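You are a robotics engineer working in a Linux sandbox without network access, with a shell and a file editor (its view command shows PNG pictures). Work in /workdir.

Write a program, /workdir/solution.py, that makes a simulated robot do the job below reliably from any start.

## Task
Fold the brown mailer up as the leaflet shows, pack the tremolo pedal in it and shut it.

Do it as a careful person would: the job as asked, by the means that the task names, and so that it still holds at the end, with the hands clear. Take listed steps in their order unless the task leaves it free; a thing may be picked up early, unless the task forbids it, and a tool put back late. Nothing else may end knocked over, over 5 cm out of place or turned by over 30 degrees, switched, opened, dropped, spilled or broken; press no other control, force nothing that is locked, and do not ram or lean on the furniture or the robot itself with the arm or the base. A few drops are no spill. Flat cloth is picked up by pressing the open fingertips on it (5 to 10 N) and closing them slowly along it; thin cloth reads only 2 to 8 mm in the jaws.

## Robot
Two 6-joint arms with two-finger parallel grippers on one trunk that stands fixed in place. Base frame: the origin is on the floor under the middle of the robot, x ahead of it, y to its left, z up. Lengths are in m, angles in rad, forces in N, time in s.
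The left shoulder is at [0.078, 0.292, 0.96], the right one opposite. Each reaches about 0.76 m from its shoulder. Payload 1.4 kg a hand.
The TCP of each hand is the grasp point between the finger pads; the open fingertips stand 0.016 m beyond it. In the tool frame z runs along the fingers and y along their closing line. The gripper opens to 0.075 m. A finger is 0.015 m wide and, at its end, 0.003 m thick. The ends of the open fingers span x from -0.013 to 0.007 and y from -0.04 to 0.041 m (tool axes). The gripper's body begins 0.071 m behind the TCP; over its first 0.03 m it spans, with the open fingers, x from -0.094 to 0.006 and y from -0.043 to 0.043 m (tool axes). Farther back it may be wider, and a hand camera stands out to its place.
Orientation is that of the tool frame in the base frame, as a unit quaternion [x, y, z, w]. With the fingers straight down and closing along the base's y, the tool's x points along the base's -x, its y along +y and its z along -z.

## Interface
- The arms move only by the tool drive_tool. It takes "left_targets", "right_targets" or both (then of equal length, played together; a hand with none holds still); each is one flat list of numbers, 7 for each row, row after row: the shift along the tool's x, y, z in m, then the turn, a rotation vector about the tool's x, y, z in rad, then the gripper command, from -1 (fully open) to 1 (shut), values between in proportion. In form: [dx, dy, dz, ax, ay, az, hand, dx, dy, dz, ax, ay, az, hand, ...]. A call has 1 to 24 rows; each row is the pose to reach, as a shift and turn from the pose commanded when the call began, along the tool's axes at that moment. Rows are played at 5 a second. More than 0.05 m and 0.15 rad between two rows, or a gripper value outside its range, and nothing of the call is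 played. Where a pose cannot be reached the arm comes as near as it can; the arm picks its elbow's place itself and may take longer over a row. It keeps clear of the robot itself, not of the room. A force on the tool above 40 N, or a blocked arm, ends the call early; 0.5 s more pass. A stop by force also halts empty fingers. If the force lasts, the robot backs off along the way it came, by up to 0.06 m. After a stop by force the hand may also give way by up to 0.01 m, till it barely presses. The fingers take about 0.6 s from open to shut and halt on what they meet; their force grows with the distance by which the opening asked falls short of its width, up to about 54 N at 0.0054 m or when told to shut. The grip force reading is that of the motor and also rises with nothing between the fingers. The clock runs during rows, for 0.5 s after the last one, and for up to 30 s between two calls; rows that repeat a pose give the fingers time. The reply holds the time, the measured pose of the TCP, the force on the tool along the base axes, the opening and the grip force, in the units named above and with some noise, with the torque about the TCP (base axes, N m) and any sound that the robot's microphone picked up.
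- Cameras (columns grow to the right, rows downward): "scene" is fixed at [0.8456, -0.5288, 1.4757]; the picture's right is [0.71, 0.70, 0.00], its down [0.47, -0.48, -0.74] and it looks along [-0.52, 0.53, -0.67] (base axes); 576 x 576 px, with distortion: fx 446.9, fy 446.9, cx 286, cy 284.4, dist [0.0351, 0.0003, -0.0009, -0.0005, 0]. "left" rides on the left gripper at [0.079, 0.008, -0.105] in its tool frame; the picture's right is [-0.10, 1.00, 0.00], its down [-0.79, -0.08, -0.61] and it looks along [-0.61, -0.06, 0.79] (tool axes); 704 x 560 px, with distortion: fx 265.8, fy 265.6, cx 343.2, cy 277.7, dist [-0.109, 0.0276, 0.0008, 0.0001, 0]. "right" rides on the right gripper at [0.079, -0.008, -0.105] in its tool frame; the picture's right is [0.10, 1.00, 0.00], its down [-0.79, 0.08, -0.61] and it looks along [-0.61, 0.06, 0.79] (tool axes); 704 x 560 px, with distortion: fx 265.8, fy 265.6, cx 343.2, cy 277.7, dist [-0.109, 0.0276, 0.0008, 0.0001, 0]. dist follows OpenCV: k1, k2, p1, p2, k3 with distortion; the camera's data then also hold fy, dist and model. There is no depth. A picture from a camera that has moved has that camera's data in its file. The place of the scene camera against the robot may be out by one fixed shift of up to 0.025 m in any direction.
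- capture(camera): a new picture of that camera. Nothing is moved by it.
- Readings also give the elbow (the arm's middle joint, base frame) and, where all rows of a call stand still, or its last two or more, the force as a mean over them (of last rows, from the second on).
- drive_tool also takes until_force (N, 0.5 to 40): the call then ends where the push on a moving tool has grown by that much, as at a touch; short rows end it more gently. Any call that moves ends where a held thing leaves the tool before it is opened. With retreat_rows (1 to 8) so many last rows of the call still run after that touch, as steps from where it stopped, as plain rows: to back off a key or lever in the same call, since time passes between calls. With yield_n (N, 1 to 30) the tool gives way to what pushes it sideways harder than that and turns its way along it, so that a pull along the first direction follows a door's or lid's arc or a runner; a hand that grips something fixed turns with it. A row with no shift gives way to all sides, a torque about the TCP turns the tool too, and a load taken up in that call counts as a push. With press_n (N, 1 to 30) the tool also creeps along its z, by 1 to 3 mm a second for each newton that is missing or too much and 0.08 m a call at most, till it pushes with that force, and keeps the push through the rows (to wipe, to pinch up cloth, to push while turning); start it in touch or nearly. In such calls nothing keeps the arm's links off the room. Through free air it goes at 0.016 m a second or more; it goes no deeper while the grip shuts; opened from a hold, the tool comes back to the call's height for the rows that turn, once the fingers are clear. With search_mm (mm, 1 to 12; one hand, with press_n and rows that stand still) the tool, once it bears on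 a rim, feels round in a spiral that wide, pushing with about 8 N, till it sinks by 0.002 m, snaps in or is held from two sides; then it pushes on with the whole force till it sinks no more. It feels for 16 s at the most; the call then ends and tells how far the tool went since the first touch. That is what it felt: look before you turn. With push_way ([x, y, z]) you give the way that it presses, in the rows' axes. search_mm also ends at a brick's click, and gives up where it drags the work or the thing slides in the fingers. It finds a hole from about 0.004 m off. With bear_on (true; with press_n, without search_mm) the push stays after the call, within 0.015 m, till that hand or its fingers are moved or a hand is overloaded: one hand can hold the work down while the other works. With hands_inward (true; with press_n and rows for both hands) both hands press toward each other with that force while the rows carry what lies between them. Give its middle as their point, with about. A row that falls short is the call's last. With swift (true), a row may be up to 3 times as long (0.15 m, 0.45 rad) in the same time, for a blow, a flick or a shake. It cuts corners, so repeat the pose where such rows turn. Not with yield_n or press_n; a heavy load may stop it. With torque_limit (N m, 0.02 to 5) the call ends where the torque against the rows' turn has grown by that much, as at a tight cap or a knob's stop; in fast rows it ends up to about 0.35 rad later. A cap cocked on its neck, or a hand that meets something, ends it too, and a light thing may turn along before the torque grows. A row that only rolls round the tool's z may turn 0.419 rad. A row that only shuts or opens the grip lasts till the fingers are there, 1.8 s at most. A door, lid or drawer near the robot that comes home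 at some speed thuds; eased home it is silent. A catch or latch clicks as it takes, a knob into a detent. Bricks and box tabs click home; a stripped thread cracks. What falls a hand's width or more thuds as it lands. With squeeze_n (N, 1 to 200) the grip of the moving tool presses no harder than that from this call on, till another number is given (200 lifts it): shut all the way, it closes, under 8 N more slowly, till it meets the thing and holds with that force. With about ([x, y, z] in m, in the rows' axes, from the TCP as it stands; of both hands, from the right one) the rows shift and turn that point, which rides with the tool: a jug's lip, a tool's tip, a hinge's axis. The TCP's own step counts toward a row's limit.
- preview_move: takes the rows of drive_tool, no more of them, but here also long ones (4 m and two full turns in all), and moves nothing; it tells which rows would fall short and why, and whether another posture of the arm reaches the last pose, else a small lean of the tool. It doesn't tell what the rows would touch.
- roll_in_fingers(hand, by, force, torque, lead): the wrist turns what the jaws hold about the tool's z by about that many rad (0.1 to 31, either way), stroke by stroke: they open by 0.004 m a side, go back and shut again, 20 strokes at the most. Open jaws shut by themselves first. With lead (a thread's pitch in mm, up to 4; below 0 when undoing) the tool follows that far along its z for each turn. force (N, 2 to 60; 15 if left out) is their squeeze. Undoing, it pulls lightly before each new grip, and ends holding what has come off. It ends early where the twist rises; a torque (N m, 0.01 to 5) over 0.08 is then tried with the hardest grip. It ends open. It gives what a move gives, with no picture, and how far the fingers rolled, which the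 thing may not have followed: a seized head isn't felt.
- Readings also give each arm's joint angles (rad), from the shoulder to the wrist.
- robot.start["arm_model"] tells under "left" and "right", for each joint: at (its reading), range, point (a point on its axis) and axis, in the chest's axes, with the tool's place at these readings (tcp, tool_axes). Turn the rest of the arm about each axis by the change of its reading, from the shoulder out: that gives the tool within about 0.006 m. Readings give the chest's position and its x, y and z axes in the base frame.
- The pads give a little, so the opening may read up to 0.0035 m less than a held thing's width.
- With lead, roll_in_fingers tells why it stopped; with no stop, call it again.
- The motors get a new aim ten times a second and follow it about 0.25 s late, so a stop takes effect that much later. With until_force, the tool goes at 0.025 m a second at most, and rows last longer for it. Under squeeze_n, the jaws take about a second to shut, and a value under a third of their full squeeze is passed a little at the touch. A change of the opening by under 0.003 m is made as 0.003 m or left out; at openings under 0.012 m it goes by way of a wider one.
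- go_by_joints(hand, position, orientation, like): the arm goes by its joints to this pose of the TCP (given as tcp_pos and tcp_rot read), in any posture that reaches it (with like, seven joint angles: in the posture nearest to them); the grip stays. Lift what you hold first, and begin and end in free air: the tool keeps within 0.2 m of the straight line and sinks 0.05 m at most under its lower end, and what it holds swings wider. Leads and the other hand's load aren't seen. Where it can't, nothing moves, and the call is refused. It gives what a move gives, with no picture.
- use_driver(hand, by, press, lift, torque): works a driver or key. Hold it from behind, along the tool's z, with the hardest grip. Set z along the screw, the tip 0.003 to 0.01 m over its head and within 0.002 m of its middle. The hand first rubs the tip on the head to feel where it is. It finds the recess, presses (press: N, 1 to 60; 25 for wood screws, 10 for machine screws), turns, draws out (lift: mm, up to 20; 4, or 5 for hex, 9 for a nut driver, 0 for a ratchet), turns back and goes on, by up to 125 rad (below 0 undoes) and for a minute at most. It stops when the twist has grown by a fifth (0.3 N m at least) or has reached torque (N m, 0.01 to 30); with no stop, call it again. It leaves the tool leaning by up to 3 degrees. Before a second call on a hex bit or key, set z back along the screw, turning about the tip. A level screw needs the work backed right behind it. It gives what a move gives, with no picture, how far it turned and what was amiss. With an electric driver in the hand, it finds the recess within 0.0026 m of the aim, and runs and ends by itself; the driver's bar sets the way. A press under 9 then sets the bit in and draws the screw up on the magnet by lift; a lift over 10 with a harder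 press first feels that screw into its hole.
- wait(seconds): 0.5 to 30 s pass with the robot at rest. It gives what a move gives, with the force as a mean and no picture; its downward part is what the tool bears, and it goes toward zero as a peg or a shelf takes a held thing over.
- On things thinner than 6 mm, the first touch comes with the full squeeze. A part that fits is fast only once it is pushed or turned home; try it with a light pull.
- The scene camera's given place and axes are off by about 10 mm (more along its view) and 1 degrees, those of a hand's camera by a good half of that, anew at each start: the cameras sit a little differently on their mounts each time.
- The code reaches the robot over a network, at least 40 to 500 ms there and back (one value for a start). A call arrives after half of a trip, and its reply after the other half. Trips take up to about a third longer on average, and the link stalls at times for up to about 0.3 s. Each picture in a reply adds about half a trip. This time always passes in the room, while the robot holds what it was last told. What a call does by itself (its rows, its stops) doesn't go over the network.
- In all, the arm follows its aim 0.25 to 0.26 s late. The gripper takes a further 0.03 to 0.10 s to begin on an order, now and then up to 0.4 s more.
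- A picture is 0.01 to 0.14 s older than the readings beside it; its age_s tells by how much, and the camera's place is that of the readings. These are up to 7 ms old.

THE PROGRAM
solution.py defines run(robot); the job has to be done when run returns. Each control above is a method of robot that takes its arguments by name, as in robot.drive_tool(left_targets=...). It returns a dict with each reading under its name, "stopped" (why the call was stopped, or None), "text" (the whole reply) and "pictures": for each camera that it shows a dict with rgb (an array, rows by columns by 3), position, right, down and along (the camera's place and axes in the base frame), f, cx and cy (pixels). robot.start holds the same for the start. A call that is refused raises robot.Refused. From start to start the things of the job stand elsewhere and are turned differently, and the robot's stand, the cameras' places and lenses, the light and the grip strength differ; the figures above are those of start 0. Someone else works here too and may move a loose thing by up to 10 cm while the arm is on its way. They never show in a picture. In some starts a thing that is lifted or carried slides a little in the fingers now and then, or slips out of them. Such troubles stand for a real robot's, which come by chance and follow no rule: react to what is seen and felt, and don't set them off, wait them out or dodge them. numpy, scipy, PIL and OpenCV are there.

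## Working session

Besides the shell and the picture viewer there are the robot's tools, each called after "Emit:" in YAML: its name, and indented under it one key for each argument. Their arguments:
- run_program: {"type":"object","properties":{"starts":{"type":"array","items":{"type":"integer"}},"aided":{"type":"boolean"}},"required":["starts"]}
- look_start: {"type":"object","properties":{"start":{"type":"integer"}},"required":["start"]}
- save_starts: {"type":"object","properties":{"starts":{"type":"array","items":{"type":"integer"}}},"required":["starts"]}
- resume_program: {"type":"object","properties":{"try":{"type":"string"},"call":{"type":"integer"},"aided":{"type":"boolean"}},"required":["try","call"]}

Start 0 reads:
time: 0.0
left_tcp_pos: [0.2823, 0.1778, 1.023]
left_tcp_rot: [0.002, 1.0, -0.003, -0.001]
left_wrist_force: [0.0, 0.4, -0.4]
left_moment: [0.01, 0.0, 0.04]
left_width: 0.0751
left_grasp_force: 0.0
left_joint angles: [0.428, 0.091, 0.0, 1.559, 1.491, 1.566, 0.422]
left_elbow: [0.1, 0.282, 1.2231]
right_tcp_pos: [0.278, -0.4375, 1.011]
right_tcp_rot: [0.002, 1.0, -0.004, 0.0]
right_wrist_force: [0.6, -0.3, -0.5]
right_moment: [0.02, -0.02, 0.02]
right_width: 0.0751
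right_grasp_force: 0.0
right_joint angles: [-0.48, 0.093, 0.0, 1.606, 1.44, 1.58, -0.475]
right_elbow: [0.099, -0.32, 1.223]
chest position: [-0.0, 0.0001, 0.9599]
chest axes: [[1.0, 0.0002, 0.0], [-0.0002, 1.0, 0.0], [0.0, 0.0, 1.0]]
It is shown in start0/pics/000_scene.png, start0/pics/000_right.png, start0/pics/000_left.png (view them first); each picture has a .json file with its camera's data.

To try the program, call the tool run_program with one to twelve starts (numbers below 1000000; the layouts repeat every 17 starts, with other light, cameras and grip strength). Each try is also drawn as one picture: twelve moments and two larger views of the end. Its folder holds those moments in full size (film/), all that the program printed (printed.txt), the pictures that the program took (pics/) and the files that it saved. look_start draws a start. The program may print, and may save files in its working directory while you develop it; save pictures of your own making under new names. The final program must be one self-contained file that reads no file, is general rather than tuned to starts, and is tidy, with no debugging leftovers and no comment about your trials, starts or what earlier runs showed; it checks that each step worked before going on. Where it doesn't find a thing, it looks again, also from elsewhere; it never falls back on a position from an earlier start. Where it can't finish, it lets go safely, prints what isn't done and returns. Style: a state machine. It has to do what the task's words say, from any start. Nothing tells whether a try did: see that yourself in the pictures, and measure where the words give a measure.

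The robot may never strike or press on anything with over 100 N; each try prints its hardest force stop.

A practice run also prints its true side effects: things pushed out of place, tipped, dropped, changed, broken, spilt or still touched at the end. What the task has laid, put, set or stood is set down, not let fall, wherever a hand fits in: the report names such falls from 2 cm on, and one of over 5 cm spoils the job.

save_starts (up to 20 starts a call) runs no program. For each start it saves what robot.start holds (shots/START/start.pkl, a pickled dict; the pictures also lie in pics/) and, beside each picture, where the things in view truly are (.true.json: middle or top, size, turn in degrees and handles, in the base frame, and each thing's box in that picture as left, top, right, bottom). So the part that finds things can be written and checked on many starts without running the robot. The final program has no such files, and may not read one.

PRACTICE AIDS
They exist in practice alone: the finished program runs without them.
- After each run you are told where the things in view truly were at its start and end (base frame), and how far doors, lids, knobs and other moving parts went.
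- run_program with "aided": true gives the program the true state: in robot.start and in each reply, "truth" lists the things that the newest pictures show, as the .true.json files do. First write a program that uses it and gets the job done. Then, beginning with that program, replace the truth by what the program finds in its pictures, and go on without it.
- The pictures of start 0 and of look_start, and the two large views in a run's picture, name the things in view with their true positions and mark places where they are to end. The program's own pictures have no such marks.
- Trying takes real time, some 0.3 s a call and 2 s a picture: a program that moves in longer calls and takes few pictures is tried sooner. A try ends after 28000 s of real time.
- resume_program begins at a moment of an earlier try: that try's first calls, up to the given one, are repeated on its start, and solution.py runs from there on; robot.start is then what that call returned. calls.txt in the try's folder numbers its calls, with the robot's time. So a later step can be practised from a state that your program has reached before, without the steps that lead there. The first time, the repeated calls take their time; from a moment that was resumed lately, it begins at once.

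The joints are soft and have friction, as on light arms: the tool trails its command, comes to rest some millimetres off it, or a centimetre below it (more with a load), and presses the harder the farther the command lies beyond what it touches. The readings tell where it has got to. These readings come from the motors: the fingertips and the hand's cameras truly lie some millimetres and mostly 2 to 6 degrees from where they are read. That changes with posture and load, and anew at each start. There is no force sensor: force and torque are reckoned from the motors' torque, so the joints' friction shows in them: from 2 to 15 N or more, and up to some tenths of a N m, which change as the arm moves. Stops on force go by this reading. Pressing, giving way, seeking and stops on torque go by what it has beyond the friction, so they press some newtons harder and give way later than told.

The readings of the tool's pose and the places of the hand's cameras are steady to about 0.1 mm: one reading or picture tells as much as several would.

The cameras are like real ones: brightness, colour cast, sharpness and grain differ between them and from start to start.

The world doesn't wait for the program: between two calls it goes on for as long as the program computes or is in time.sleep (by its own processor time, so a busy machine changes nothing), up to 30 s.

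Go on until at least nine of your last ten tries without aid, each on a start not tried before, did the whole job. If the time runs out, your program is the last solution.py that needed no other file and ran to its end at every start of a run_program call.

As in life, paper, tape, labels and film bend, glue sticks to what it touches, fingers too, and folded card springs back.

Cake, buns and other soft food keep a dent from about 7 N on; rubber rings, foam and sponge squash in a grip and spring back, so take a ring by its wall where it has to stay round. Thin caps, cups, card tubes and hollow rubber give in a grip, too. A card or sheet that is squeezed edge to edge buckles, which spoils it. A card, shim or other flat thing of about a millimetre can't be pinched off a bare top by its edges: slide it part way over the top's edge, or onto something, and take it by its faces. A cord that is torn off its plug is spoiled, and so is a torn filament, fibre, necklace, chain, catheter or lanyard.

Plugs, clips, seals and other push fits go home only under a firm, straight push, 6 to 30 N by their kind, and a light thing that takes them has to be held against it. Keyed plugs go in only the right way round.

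```bash
cd /workdir; ls -laR . | head -50; for f in start0/pics/*.json; do echo $f; cat $f; echo; done; nproc; free -g; python3 -c "import cv2, scipy, numpy; print(cv2.__version__, scipy.__version__, numpy.__version__)"
```

```text
.:
total 16
drwxr-xr-x  4 agent agent 4096 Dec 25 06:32 .
drwxr-xr-x 22 root  root  4096 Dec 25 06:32 ..
drwxr-xr-x  2 agent agent 4096 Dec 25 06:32 pics
drwxr-xr-x  3 agent agent 4096 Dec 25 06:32 start0

./pics:
total 8
drwxr-xr-x 2 agent agent 4096 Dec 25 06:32 .
drwxr-xr-x 4 agent agent 4096 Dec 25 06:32 ..

./start0:
total 12
drwxr-xr-x 3 agent agent 4096 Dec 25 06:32 .
drwxr-xr-x 4 agent agent 4096 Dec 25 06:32 ..
drwxr-xr-x 2 agent agent 4096 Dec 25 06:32 pics

./start0/pics:
total 1720
drwxr-xr-x 2 agent agent   4096 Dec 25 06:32 .
drwxr-xr-x 3 agent agent   4096 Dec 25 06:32 ..
-rw-r--r-- 1 agent agent    275 Jan  1  1970 000_left.json
-rw-r--r-- 1 agent agent 589550 Jan  1  1970 000_left.png
-rw-r--r-- 1 agent agent    276 Jan  1  1970 000_right.json
-rw-r--r-- 1 agent agent 607635 Jan  1  1970 000_right.png
-rw-r--r-- 1 agent agent    277 Jan  1  1970 000_scene.json
-rw-r--r-- 1 agent agent 538420 Jan  1  1970 000_scene.png
start0/pics/000_left.json
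{"position": [0.2028, 0.1866, 1.1272], "right": [0.102, 0.9948, -0.0059], "down": [0.7879, -0.0772, 0.6108], "along": [0.6072, -0.067, -0.7918], "f": 265.8, "cx": 343.2, "cy": 277.7, "fy": 265.6, "dist": [-0.109, 0.0276, 0.0008, 0.0001, 0], "model": "radial", "age_s": 0.045}
start0/pics/000_right.json
{"position": [0.1995, -0.4432, 1.1156], "right": [-0.0931, 0.9956, -0.0089], "down": [0.7882, 0.0791, 0.6103], "along": [0.6082, 0.0498, -0.7922], "f": 265.8, "cx": 343.2, "cy": 277.7, "fy": 265.6, "dist": [-0.109, 0.0276, 0.0008, 0.0001, 0], "model": "radial", "age_s": 0.04}
start0/pics/000_scene.json
{"position": [0.8456, -0.5288, 1.4757], "right": [0.7114, 0.7028, 0.0], "down": [0.4714, -0.4772, -0.7416], "along": [-0.5212, 0.5276, -0.6708], "f": 446.9, "cx": 286.0, "cy": 284.4, "fy": 446.9, "dist": [0.0351, 0.0003, -0.0009, -0.0005, 0], "model": "radial", "age_s": 0.034}
2
               total        used        free      shared  buff/cache   available
Mem:               3           0           3           0           0           3
Swap:              0           0           0
4.12.0 1.16.1 2.3.5
```

View /workdir/start0/pics/000_scene.png

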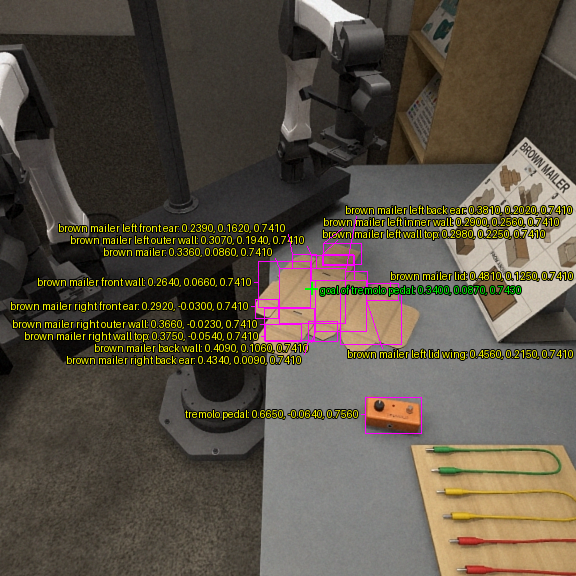

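View /workdir/start0/pics/000_right.png

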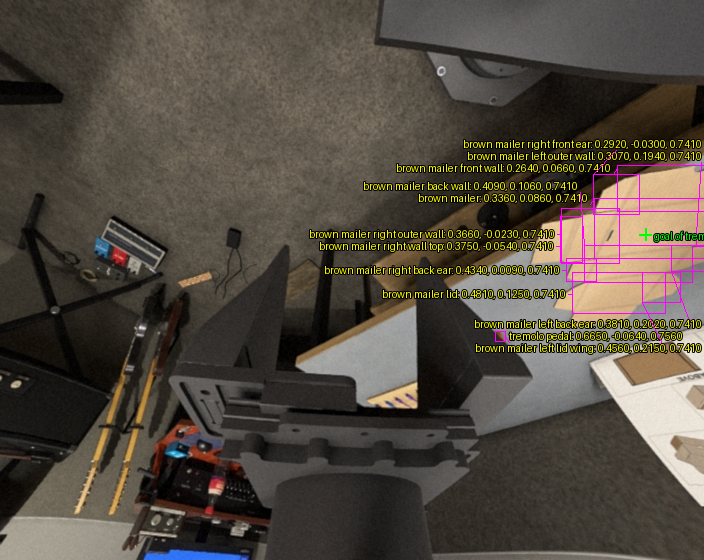

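View /workdir/start0/pics/000_left.png

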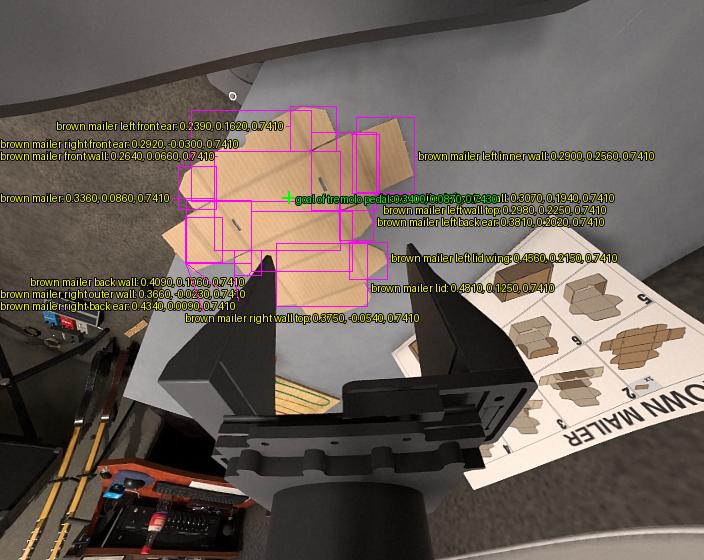

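Emit:
save_starts:
  starts: [0,1,2,3,4,5,6,7,8,9,10,11,12,13,14,15,16]

```text
shots/0: start.pkl, pics/000_scene.true.json, pics/000_right.true.json, pics/000_left.true.json
shots/1: start.pkl, pics/000_scene.true.json, pics/000_right.true.json, pics/000_left.true.json
shots/2: start.pkl, pics/000_scene.true.json, pics/000_right.true.json, pics/000_left.true.json
shots/3: start.pkl, pics/000_scene.true.json, pics/000_right.true.json, pics/000_left.true.json
shots/4: start.pkl, pics/000_scene.true.json, pics/000_right.true.json, pics/000_left.true.json
shots/5: start.pkl, pics/000_scene.true.json, pics/000_right.true.json, pics/000_left.true.json
shots/6: start.pkl, pics/000_scene.true.json, pics/000_right.true.json, pics/000_left.true.json
shots/7: start.pkl, pics/000_scene.true.json, pics/000_right.true.json, pics/000_left.true.json
shots/8: start.pkl, pics/000_scene.true.json, pics/000_right.true.json, pics/000_left.true.json
shots/9: start.pkl, pics/000_scene.true.json, pics/000_right.true.json, pics/000_left.true.json
shots/10: start.pkl, pics/000_scene.true.json, pics/000_right.true.json, pics/000_left.true.json
shots/11: start.pkl, pics/000_scene.true.json, pics/000_right.true.json, pics/000_left.true.json
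shots/12: start.pkl, pics/000_scene.true.json, pics/000_right.true.json, pics/000_left.true.json
shots/13: start.pkl, pics/000_scene.true.json, pics/000_right.true.json, pics/000_left.true.json
shots/14: start.pkl, pics/000_scene.true.json, pics/000_right.true.json, pics/000_left.true.json
shots/15: start.pkl, pics/000_scene.true.json, pics/000_right.true.json, pics/000_left.true.json
shots/16: start.pkl, pics/000_scene.true.json, pics/000_right.true.json, pics/000_left.true.json
```

```bash
cd /workdir; ls shots/0/pics; cat shots/0/pics/000_scene.true.json; echo; python3 -c "
import pickle
s=pickle.load(open('shots/0/start.pkl','rb'))
for k,v in s.items():
    if k!='pictures': print(k, v)
print({c:{k:(v if k!='rgb' else v.shape) for k,v in p.items()} for c,p in s['pictures'].items()})
"
```

```text
000_left.json
000_left.png
000_left.true.json
000_right.json
000_right.png
000_right.true.json
000_scene.json
000_scene.png
000_scene.true.json
{"time_s": 0.0, "things": [{"name": "brown mailer", "centre": [0.336, 0.086, 0.741], "size": [0.166, 0.093, 0.003], "yaw": -75.0, "tilt": 0, "foot_top_z": [0.74, 0.743], "box": [279, 268, 345, 323]}, {"name": "tremolo pedal", "centre": [0.665, -0.064, 0.756], "size": [0.094, 0.044, 0.033], "yaw": 35.0, "tilt": 0, "foot_top_z": [0.74, 0.773], "box": [365, 397, 421, 433]}, {"name": "brown mailer inside", "top": [0.34, 0.087, 0.743], "size": [0.122, 0.066], "yaw": -75.0}, {"name": "brown mailer left outer wall", "centre": [0.307, 0.194, 0.741], "moves": "turns", "axis": [0.96, 0.26, 0.0], "pivot": [0.314, 0.166, 0.741], "now": -0.0, "shut_open": [90.0, 0.0], "box": [311, 255, 354, 280]}, {"name": "brown mailer left wall top", "centre": [0.298, 0.225, 0.741], "moves": "turns", "axis": [0.96, 0.26, 0.0], "pivot": [0.299, 0.222, 0.741],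 "now": -0.0, "shut_open": [90.0, 0.0], "box": [322, 254, 353, 265]}, {"name": "brown mailer left front ear", "centre": [0.239, 0.162, 0.741], "handles": [[0.238, 0.177, 0.741]], "moves": "turns", "axis": [0.96, 0.26, 0.0], "pivot": [0.242, 0.142, 0.741], "now": -0.0, "shut_open": [90.0, 0.0], "box": [292, 254, 316, 268]}, {"name": "brown mailer left inner wall", "centre": [0.29, 0.256, 0.741], "handles": [[0.284, 0.276, 0.741]], "moves": "turns", "axis": [0.96, 0.26, 0.0], "pivot": [0.297, 0.228, 0.741], "now": -0.0, "shut_open": [90.0, 0.0], "box": [323, 243, 361, 264]}, {"name": "brown mailer left back ear", "centre": [0.381, 0.202, 0.741], "handles": [[0.374, 0.214, 0.741]], "moves": "turns", "axis": [0.96, 0.26, 0.0], "pivot": [0.389, 0.183, 0.741], "now": 0.0, "shut_open": [90.0, 0.0], "box": [345, 271, 367, 287]}, {"name": "brown mailer front wall", "centre": [0.264, 0.066, 0.741], "moves": "turns", "axis": [-0.26, 0.96, 0.0], "pivot": [0.292, 0.073, 0.741], "now": 0.0, "shut_open": [90.0, 0.0], "box": [258, 261, 310, 307]}, {"name": "brown mailer back wall", "centre": [0.409, 0.106, 0.741], "moves": "turns", "axis": [0.26, -0.96, 0.0], "pivot": [0.381, 0.098, 0.741], "now": -0.0, "shut_open": [90.0, 0.0], "box": [315, 280, 366, 331]}, {"name": "brown mailer left lid wing", "centre": [0.456, 0.215, 0.741], "handles": [[0.459, 0.236, 0.741]], "moves": "turns", "axis": [0.96, 0.26, 0.0], "pivot": [0.46, 0.194, 0.741], "now": 0.0, "shut_open": [90.0, 0.0], "box": [366, 283, 398, 300]}, {"name": "brown mailer lid", "centre": [0.481, 0.125, 0.741], "moves": "turns", "axis": [0.26, -0.96, 0.0], "pivot": [0.437, 0.113, 0.741], "now": -0.0, "shut_open": [90.0, 0.0], "box": [340, 289, 401, 344]}, {"name": "brown mailer right front ear", "centre": [0.292, -0.03, 0.741], "handles":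 [[0.299, -0.043, 0.741]], "moves": "turns", "axis": [-0.96, -0.26, 0.0], "pivot": [0.284, -0.012, 0.741], "now": -0.0, "shut_open": [90.0, 0.0], "box": [255, 299, 278, 318]}, {"name": "brown mailer right outer wall", "centre": [0.366, -0.023, 0.741], "moves": "turns", "axis": [-0.96, -0.26, 0.0], "pivot": [0.358, 0.005, 0.741], "now": -0.0, "shut_open": [90.0, 0.0], "box": [264, 308, 314, 340]}, {"name": "brown mailer right back ear", "centre": [0.434, 0.009, 0.741], "handles": [[0.434, -0.006, 0.741]], "moves": "turns", "axis": [-0.96, -0.26, 0.0], "pivot": [0.431, 0.029, 0.741], "now": 0.0, "shut_open": [90.0, 0.0], "box": [308, 321, 337, 341]}, {"name": "brown mailer right wall top", "centre": [0.375, -0.054, 0.741], "moves": "turns", "axis": [-0.96, -0.26, 0.0], "pivot": [0.374, -0.051, 0.741], "now": -0.0, "shut_open": [90.0, 0.0], "box": [265, 324, 301, 341]}]}
stopped None
text time: 0.0
left_tcp_pos: [0.2823, 0.1778, 1.023]
left_tcp_rot: [0.002, 1.0, -0.003, -0.001]
left_wrist_force: [0.0, 0.4, -0.4]
left_moment: [0.01, 0.0, 0.04]
left_width: 0.0751
left_grasp_force: 0.0
left_joint angles: [0.428, 0.091, 0.0, 1.559, 1.491, 1.566, 0.422]
left_elbow: [0.1, 0.282, 1.2231]
right_tcp_pos: [0.278, -0.4375, 1.011]
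right_tcp_rot: [0.002, 1.0, -0.004, 0.0]
right_wrist_force: [0.6, -0.3, -0.5]
right_moment: [0.02, -0.02, 0.02]
right_width: 0.0751
right_grasp_force: 0.0
right_joint angles: [-0.48, 0.093, 0.0, 1.606, 1.44, 1.58, -0.475]
right_elbow: [0.099, -0.32, 1.223]
chest position: [-0.0, 0.0001, 0.9599]
chest axes: [[1.0, 0.0002, 0.0], [-0.0002, 1.0, 0.0], [0.0, 0.0, 1.0]]
time 0.0
left_tcp_pos [0.2823, 0.1778, 1.023]
left_tcp_rot [0.002, 1.0, -0.003, -0.001]
left_wrist_force [0.0, 0.4, -0.4]
left_moment [0.01, 0.0, 0.04]
left_width 0.0751
left_grasp_force 0.0
left_joint angles [0.428, 0.091, 0.0, 1.559, 1.491, 1.566, 0.422]
left_elbow [0.1, 0.282, 1.2231]
right_tcp_pos [0.278, -0.4375, 1.011]
right_tcp_rot [0.002, 1.0, -0.004, 0.0]
right_wrist_force [0.6, -0.3, -0.5]
right_moment [0.02, -0.02, 0.02]
right_width 0.0751
right_grasp_force 0.0
right_joint angles [-0.48, 0.093, 0.0, 1.606, 1.44, 1.58, -0.475]
right_elbow [0.099, -0.32, 1.223]
chest position [-0.0, 0.0001, 0.9599]
chest axes [[1.0, 0.0002, 0.0], [-0.0002, 1.0, 0.0], [0.0, 0.0, 1.0]]
arm_model {'left': {'at': [0.42761, 0.09076, 0.0, 1.55875, 1.49051, 1.56521, 0.42307], 'range': [[-2.58309, 3.01942], [-1.53589, 2.05949], [0.0, 0.0], [0.03491, 3.05433], [-1.53589, 1.53589], [0.03491, 3.10669], [-2.05949, 2.05949]], 'point': [[0.06, 0.3, -0.0409], [0.0782, 0.2917, 0.0], [0.0782, 0.2917, 0.0], [0.1, 0.2818, 0.2629], [0.3265, 0.1785, 0.3035], [0.3626, 0.1621, 0.2295], [0.3266, 0.1783, 0.1942]], 'axis': [[0.0, 0.0, -1.0], [0.4147, 0.91, 0.0], [0.0, 0.0, 0.0], [0.4147, 0.91, 0.0], [0.4147, 0.91, 0.0], [0.91, -0.4147, 0.0016], [0.0009, 0.0058, 1.0]], 'slides': [False, False, False, False, False, False, False], 'tcp': [0.2825, 0.1777, 0.0632], 'tool_axes': [[-1.0, 0.0045, 0.0009], [0.0045, 1.0, -0.0058], [-0.0009, -0.0058, -1.0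]]}, 'right': {'at': [-0.47944, 0.09215, 0.0, 1.60588, 1.43972, 1.57882, -0.47525], 'range': [[-2.58309, 3.01942], [-1.53589, 2.05949], [0.0, 0.0], [0.03491, 3.05433], [-1.53589, 1.53589], [0.03491, 3.10669], [-2.05949, 2.05949]], 'point': [[0.06, -0.3, -0.0409], [0.0778, -0.3092, 0.0], [0.0778, -0.3092, 0.0], [0.0993, -0.3204, 0.2629], [0.3217, -0.436, 0.2913], [0.357, -0.4544, 0.2174], [0.3219, -0.4365, 0.182]], 'axis': [[0.0, 0.0, 1.0], [0.4613, 0.8872, 0.0], [0.0, 0.0, 0.0], [0.4613, 0.8872, 0.0], [0.4613, 0.8872, 0.0], [-0.8872, 0.4613, -0.0037], [-0.0004, -0.0088, -1.0]], 'slides': [False, False, False, False, False, False, False], 'tcp': [0.2779, -0.4375, 0.051], 'tool_axes': [[-1.0, 0.0042, 0.0003], [0.0042, 1.0, -0.0088], [-0.0004, -0.0088, -1.0]]}}
{'scene': {'position': array([ 0.8456, -0.5288,  1.4757]), 'right': array([0.7114, 0.7028, 0.    ]), 'down': array([ 0.4714, -0.4772, -0.7416]), 'along': array([-0.5212,  0.5276, -0.6708]), 'f': 446.9, 'cx': 286.0, 'cy': 284.4, 'fy': 446.9, 'dist': array([ 0.0351,  0.0003, -0.0009, -0.0005,  0.    ]), 'model': 'radial', 'age_s': 0.034, 'rgb': (576, 576, 3)}, 'right': {'position': array([ 0.1995, -0.4432,  1.1156]), 'right': array([-0.0931,  0.9956, -0.0089]), 'down': array([0.7882, 0.0791, 0.6103]), 'along': array([ 0.6082,  0.0498, -0.7922]), 'f': 265.8, 'cx': 343.2, 'cy': 277.7, 'fy': 265.6, 'dist': array([-1.09e-01,  2.76e-02,  8.00e-04,  1.00e-04,  0.00e+00]), 'model': 'radial', 'age_s': 0.04, 'rgb': (560, 704, 3)}, 'left': {'position': array([0.2028, 0.1866, 1.1272]), 'right': array([ 0.102 ,  0.9948, -0.0059]), 'down': array([ 0.7879, -0.0772,  0.6108]), 'along': array([ 0.6072, -0.067 , -0.7918]), 'f': 265.8, 'cx': 343.2, 'cy': 277.7, 'fy': 265.6, 'dist': array([-1.09e-01,  2.76e-02,  8.00e-04,  1.00e-04,  0.00e+00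]), 'model': 'radial', 'age_s': 0.045, 'rgb': (560, 704, 3)}}
```

```bash
cd /workdir; mkdir -p tmp; python3 -c "
from PIL import Image
W=Image.new('RGB',(576*3,576*3))
for i in range(9):
    W.paste(Image.open(f'shots/{i}/pics/000_scene.png'),((i%3)*576,(i//3)*576))
W.save('tmp/m0.png')
W=Image.new('RGB',(576*3,576*3))
for i in range(9,17):
    W.paste(Image.open(f'shots/{i}/pics/000_scene.png'),(((i-9)%3)*576,((i-9)//3)*576))
W.save('tmp/m1.png')
"
```

```text
(no output)
```

View /workdir/tmp/m0.png

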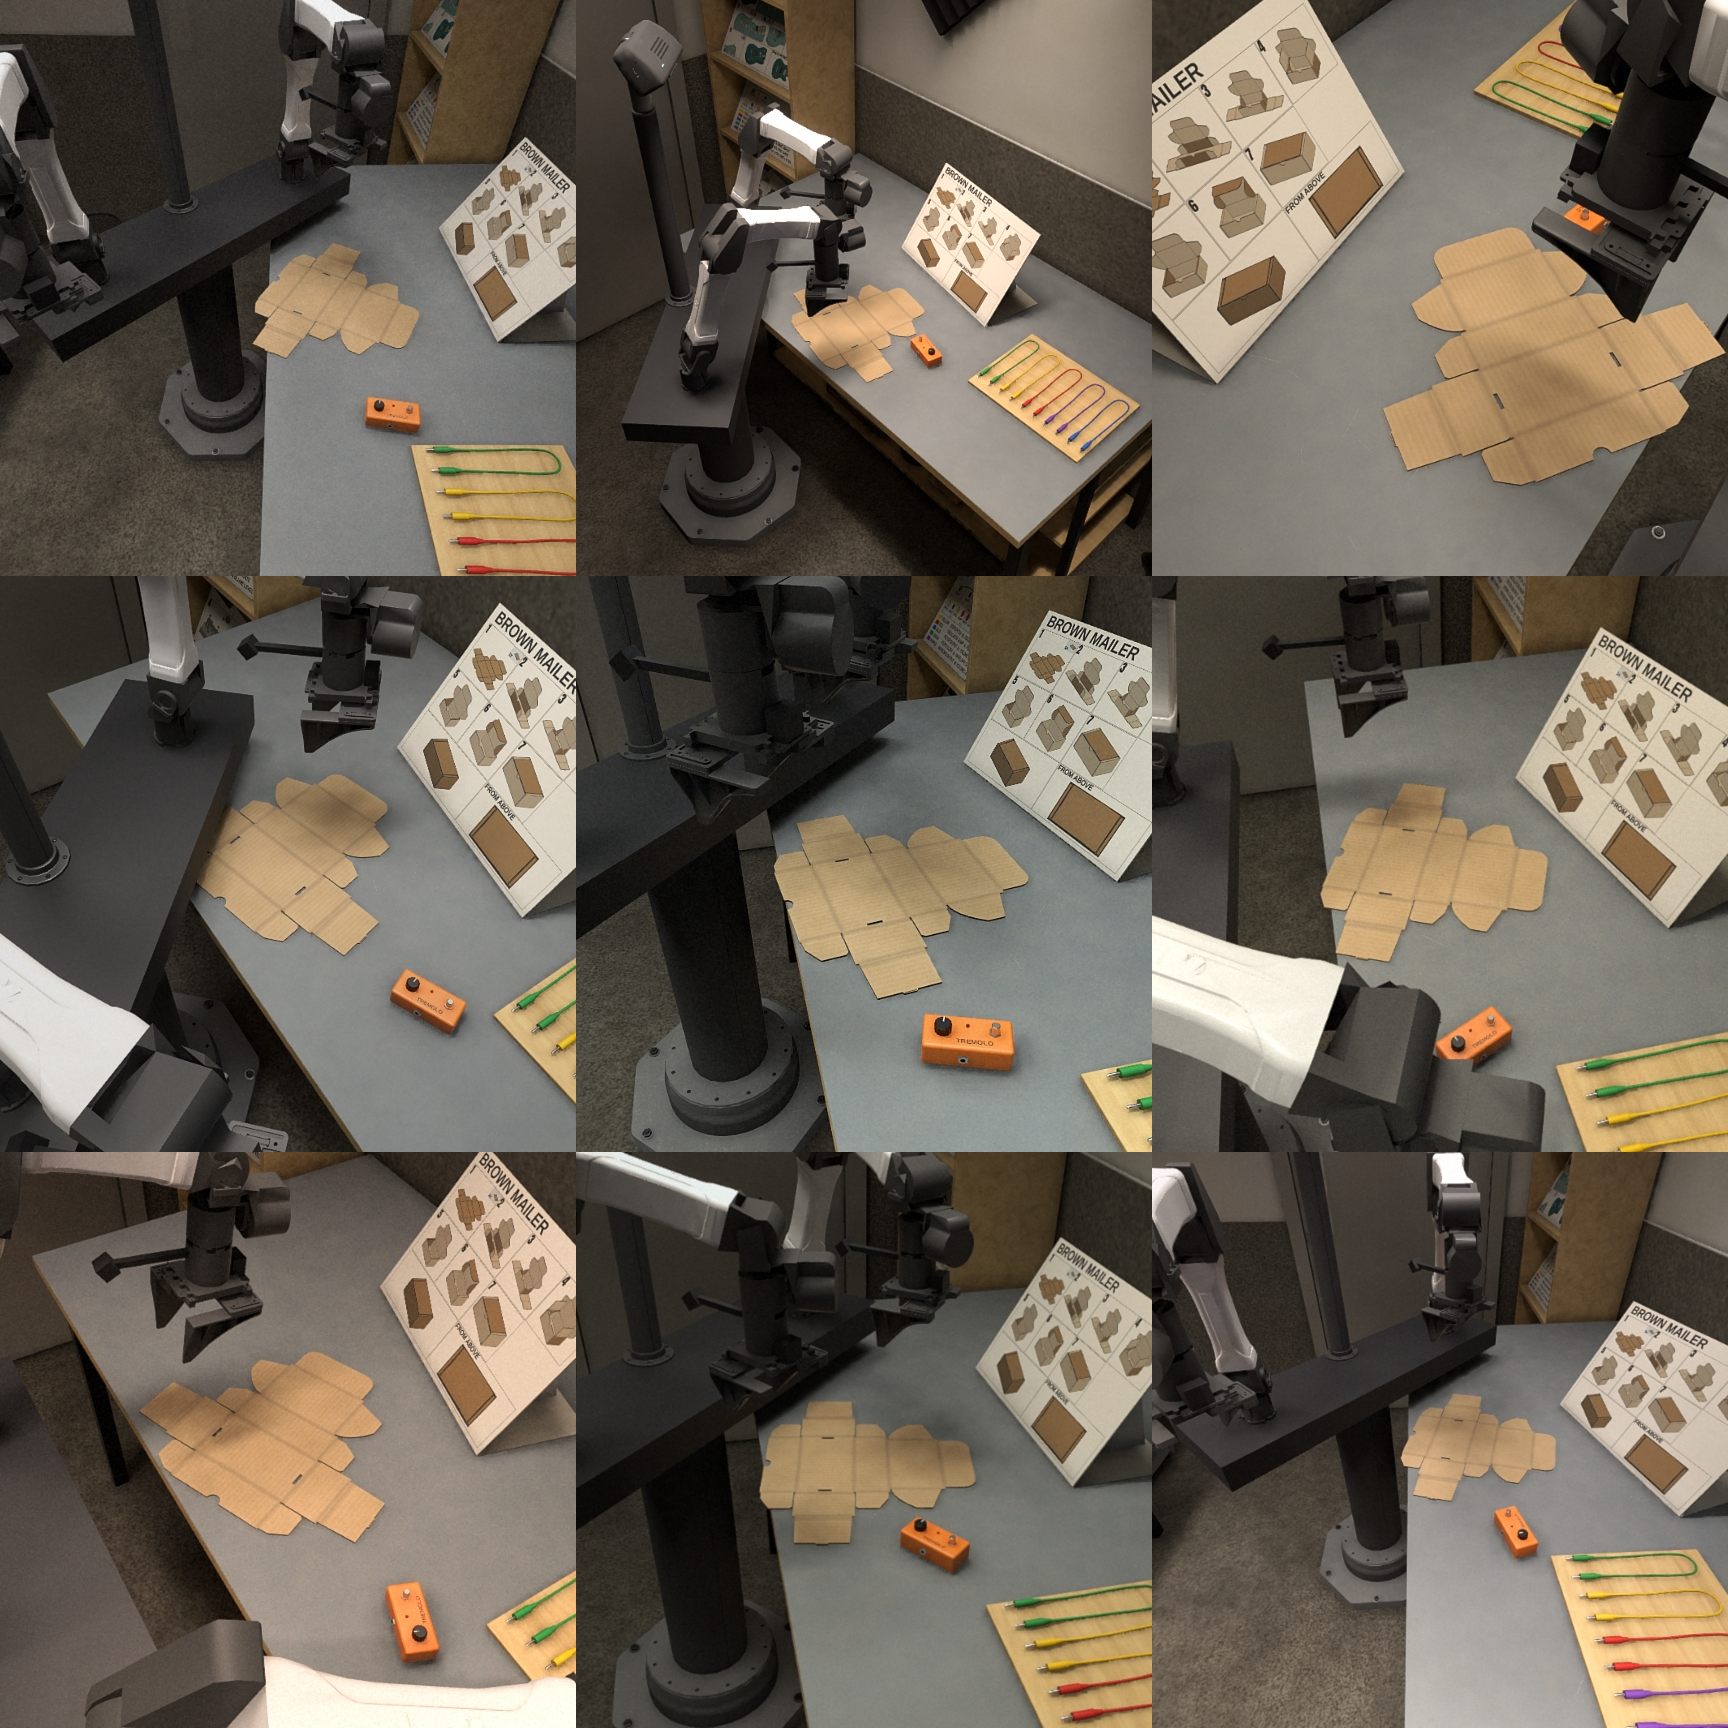

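View /workdir/tmp/m1.png

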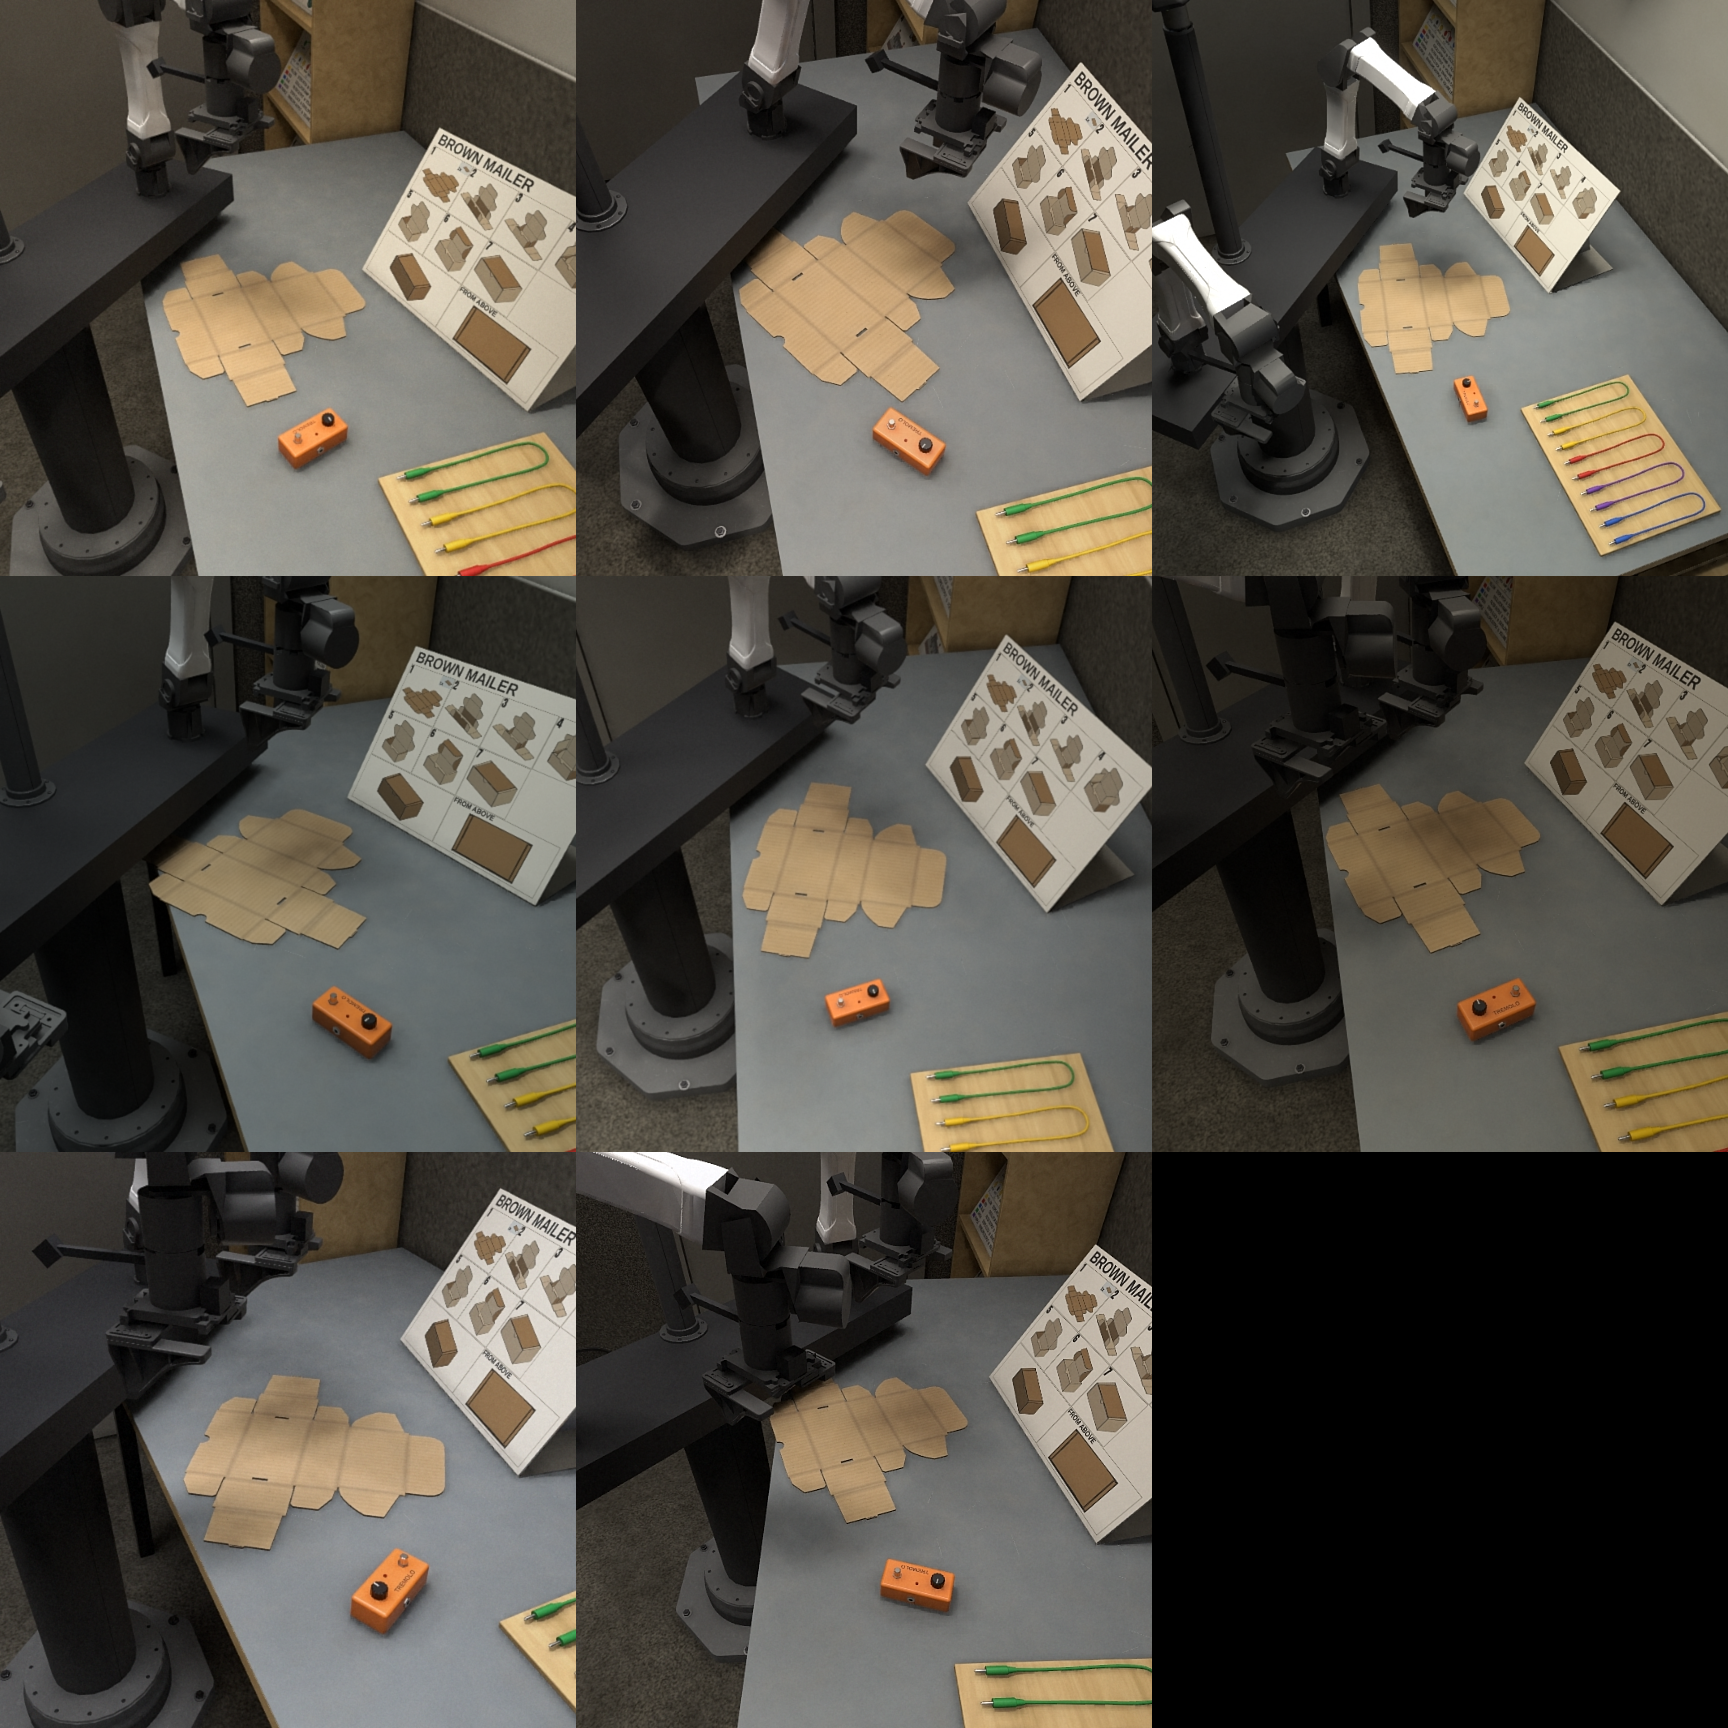

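```bash
cd /workdir; python3 -c "
from PIL import Image
im=Image.open('shots/2/pics/000_scene.png').resize((1728,1728),Image.LANCZOS); im.save('tmp/a.png')
"
python3 - <<'E'
import json,pickle,numpy as np
for i in range(17):
    d={}
    for c in ['scene','left','right']:
        for t in json.load(open(f'shots/{i}/pics/000_{c}.true.json'))['things']:
            d[t['name']]=t
    s=pickle.load(open(f'shots/{i}/start.pkl','rb'))
    m=d['brown mailer'];p=d.get('tremolo pedal',{})
    print(i,m['centre'],m['size'],m['yaw'],'|',p.get('centre'),p.get('size'),p.get('yaw'),'| chest',s['chest position'],s['left_tcp_pos'],s['right_tcp_pos'],len(d))
print(sorted(d))
E
```

```text
0 [0.336, 0.086, 0.741] [0.166, 0.093, 0.003] -75.0 | [0.665, -0.064, 0.756] [0.094, 0.044, 0.033] 35.0 | chest [-0.0, 0.0001, 0.9599] [0.2823, 0.1778, 1.023] [0.278, -0.4375, 1.011] 16
1 [0.377, 0.016, 0.741] [0.166, 0.093, 0.003] -55.0 | [0.612, -0.065, 0.756] [0.094, 0.044, 0.033] 121.0 | chest [-0.0002, 0.0, 0.9599] [0.3159, 0.1125, 0.9918] [0.3177, -0.1039, 0.9534] 16
2 [0.364, 0.123, 0.741] [0.166, 0.093, 0.003] -122.0 | [0.457, -0.13, 0.756] [0.094, 0.044, 0.033] 81.0 | chest [-0.0001, -0.0, 0.96] [0.2923, 0.1618, 1.0167] [0.2831, -0.4314, 0.9525] 15
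3 [0.25, 0.147, 0.741] [0.166, 0.093, 0.003] -33.0 | [0.524, -0.054, 0.756] [0.094, 0.044, 0.033] -23.0 | chest [-0.0, -0.0, 0.9598] [0.302, 0.2548, 0.9527] [0.299, -0.3957, 0.9522] 16
4 [0.359, -0.012, 0.741] [0.166, 0.093, 0.003] -40.0 | [0.608, -0.187, 0.756] [0.094, 0.044, 0.033] 25.0 | chest [0.0, 0.0001, 0.96] [0.2655, 0.0624, 0.9993] [0.3342, -0.2096, 0.989] 16
5 [0.411, 0.191, 0.741] [0.166, 0.093, 0.003] -114.0 | [0.455, -0.17, 0.756] [0.094, 0.044, 0.033] 24.0 | chest [0.0001, 0.0, 0.9601] [0.3601, 0.3203, 0.9528] [0.2939, -0.4135, 0.9512] 16
6 [0.429, 0.17, 0.741] [0.166, 0.093, 0.003] -67.0 | [0.464, -0.172, 0.756] [0.094, 0.044, 0.033] 69.0 | chest [0.0, -0.0, 0.9599] [0.3549, 0.2519, 0.9513] [0.2883, -0.4226, 0.9522] 16
7 [0.315, 0.035, 0.741] [0.166, 0.093, 0.003] -56.0 | [0.574, -0.06, 0.756] [0.094, 0.044, 0.033] -6.0 | chest [-0.0001, 0.0001, 0.9601] [0.3597, 0.1657, 0.9529] [0.3074, -0.1297, 0.9529] 16
8 [0.331, 0.025, 0.741] [0.166, 0.093, 0.003] -62.0 | [0.61, -0.123, 0.756] [0.094, 0.044, 0.033] 150.0 | chest [-0.0, -0.0, 0.96] [0.2637, 0.0747, 0.9907] [0.2544, -0.4651, 1.0083] 16
9 [0.331, 0.143, 0.741] [0.166, 0.093, 0.003] -40.0 | [0.581, -0.036, 0.756] [0.094, 0.044, 0.033] -118.0 | chest [-0.0002, 0.0001, 0.9599] [0.2721, 0.1944, 1.0242] [0.3735, -0.4523, 0.9499] 16
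10 [0.306, 0.101, 0.741] [0.166, 0.093, 0.003] -16.0 | [0.53, -0.048, 0.756] [0.094, 0.044, 0.033] 173.0 | chest [0.0, 0.0, 0.96] [0.3701, 0.2751, 0.9526] [0.3616, -0.4732, 0.9506] 16
11 [0.332, 0.119, 0.741] [0.166, 0.093, 0.003] -58.0 | [0.581, -0.078, 0.756] [0.094, 0.044, 0.033] -48.0 | chest [0.0001, -0.0, 0.9601] [0.3126, 0.2434, 0.9525] [0.2859, -0.4241, 0.9818] 16
12 [0.301, 0.073, 0.741] [0.166, 0.093, 0.003] -9.0 | [0.565, -0.128, 0.756] [0.094, 0.044, 0.033] 162.0 | chest [0.0001, -0.0, 0.9601] [0.3017, 0.1464, 0.9746] [0.3424, -0.5077, 0.9515] 16
13 [0.337, 0.14, 0.741] [0.166, 0.093, 0.003] -62.0 | [0.589, -0.044, 0.756] [0.094, 0.044, 0.033] -123.0 | chest [0.0001, 0.0002, 0.9601] [0.3127, 0.2422, 1.0229] [0.2926, -0.4116, 0.9511] 16
14 [0.355, 0.024, 0.741] [0.166, 0.093, 0.003] -32.0 | [0.632, -0.157, 0.756] [0.094, 0.044, 0.033] 57.0 | chest [-0.0, -0.0001, 0.9599] [0.3195, 0.0965, 0.9531] [0.3113, -0.1203, 0.9809] 16
15 [0.38, 0.055, 0.741] [0.166, 0.093, 0.003] -80.0 | [0.605, -0.161, 0.756] [0.094, 0.044, 0.033] 73.0 | chest [0.0, 0.0, 0.96] [0.3151, 0.1095, 0.9539] [0.3094, -0.1256, 0.9538] 16
16 [0.276, 0.076, 0.741] [0.166, 0.093, 0.003] -28.0 | [0.587, -0.072, 0.756] [0.094, 0.044, 0.033] -152.0 | chest [-0.0002, -0.0, 0.96] [0.2951, 0.1594, 1.009] [0.3193, -0.1034, 0.953] 16
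['brown mailer', 'brown mailer back wall', 'brown mailer front wall', 'brown mailer inside', 'brown mailer left back ear', 'brown mailer left lid wing', 'brown mailer left outer wall', 'brown mailer lid', 'brown mailer right back ear', 'brown mailer right front ear', 'brown mailer right inner wall', 'brown mailer right lid wing', 'brown mailer right outer wall', 'brown mailer right wall top', 'tremolo footswitch', 'tremolo pedal']
```

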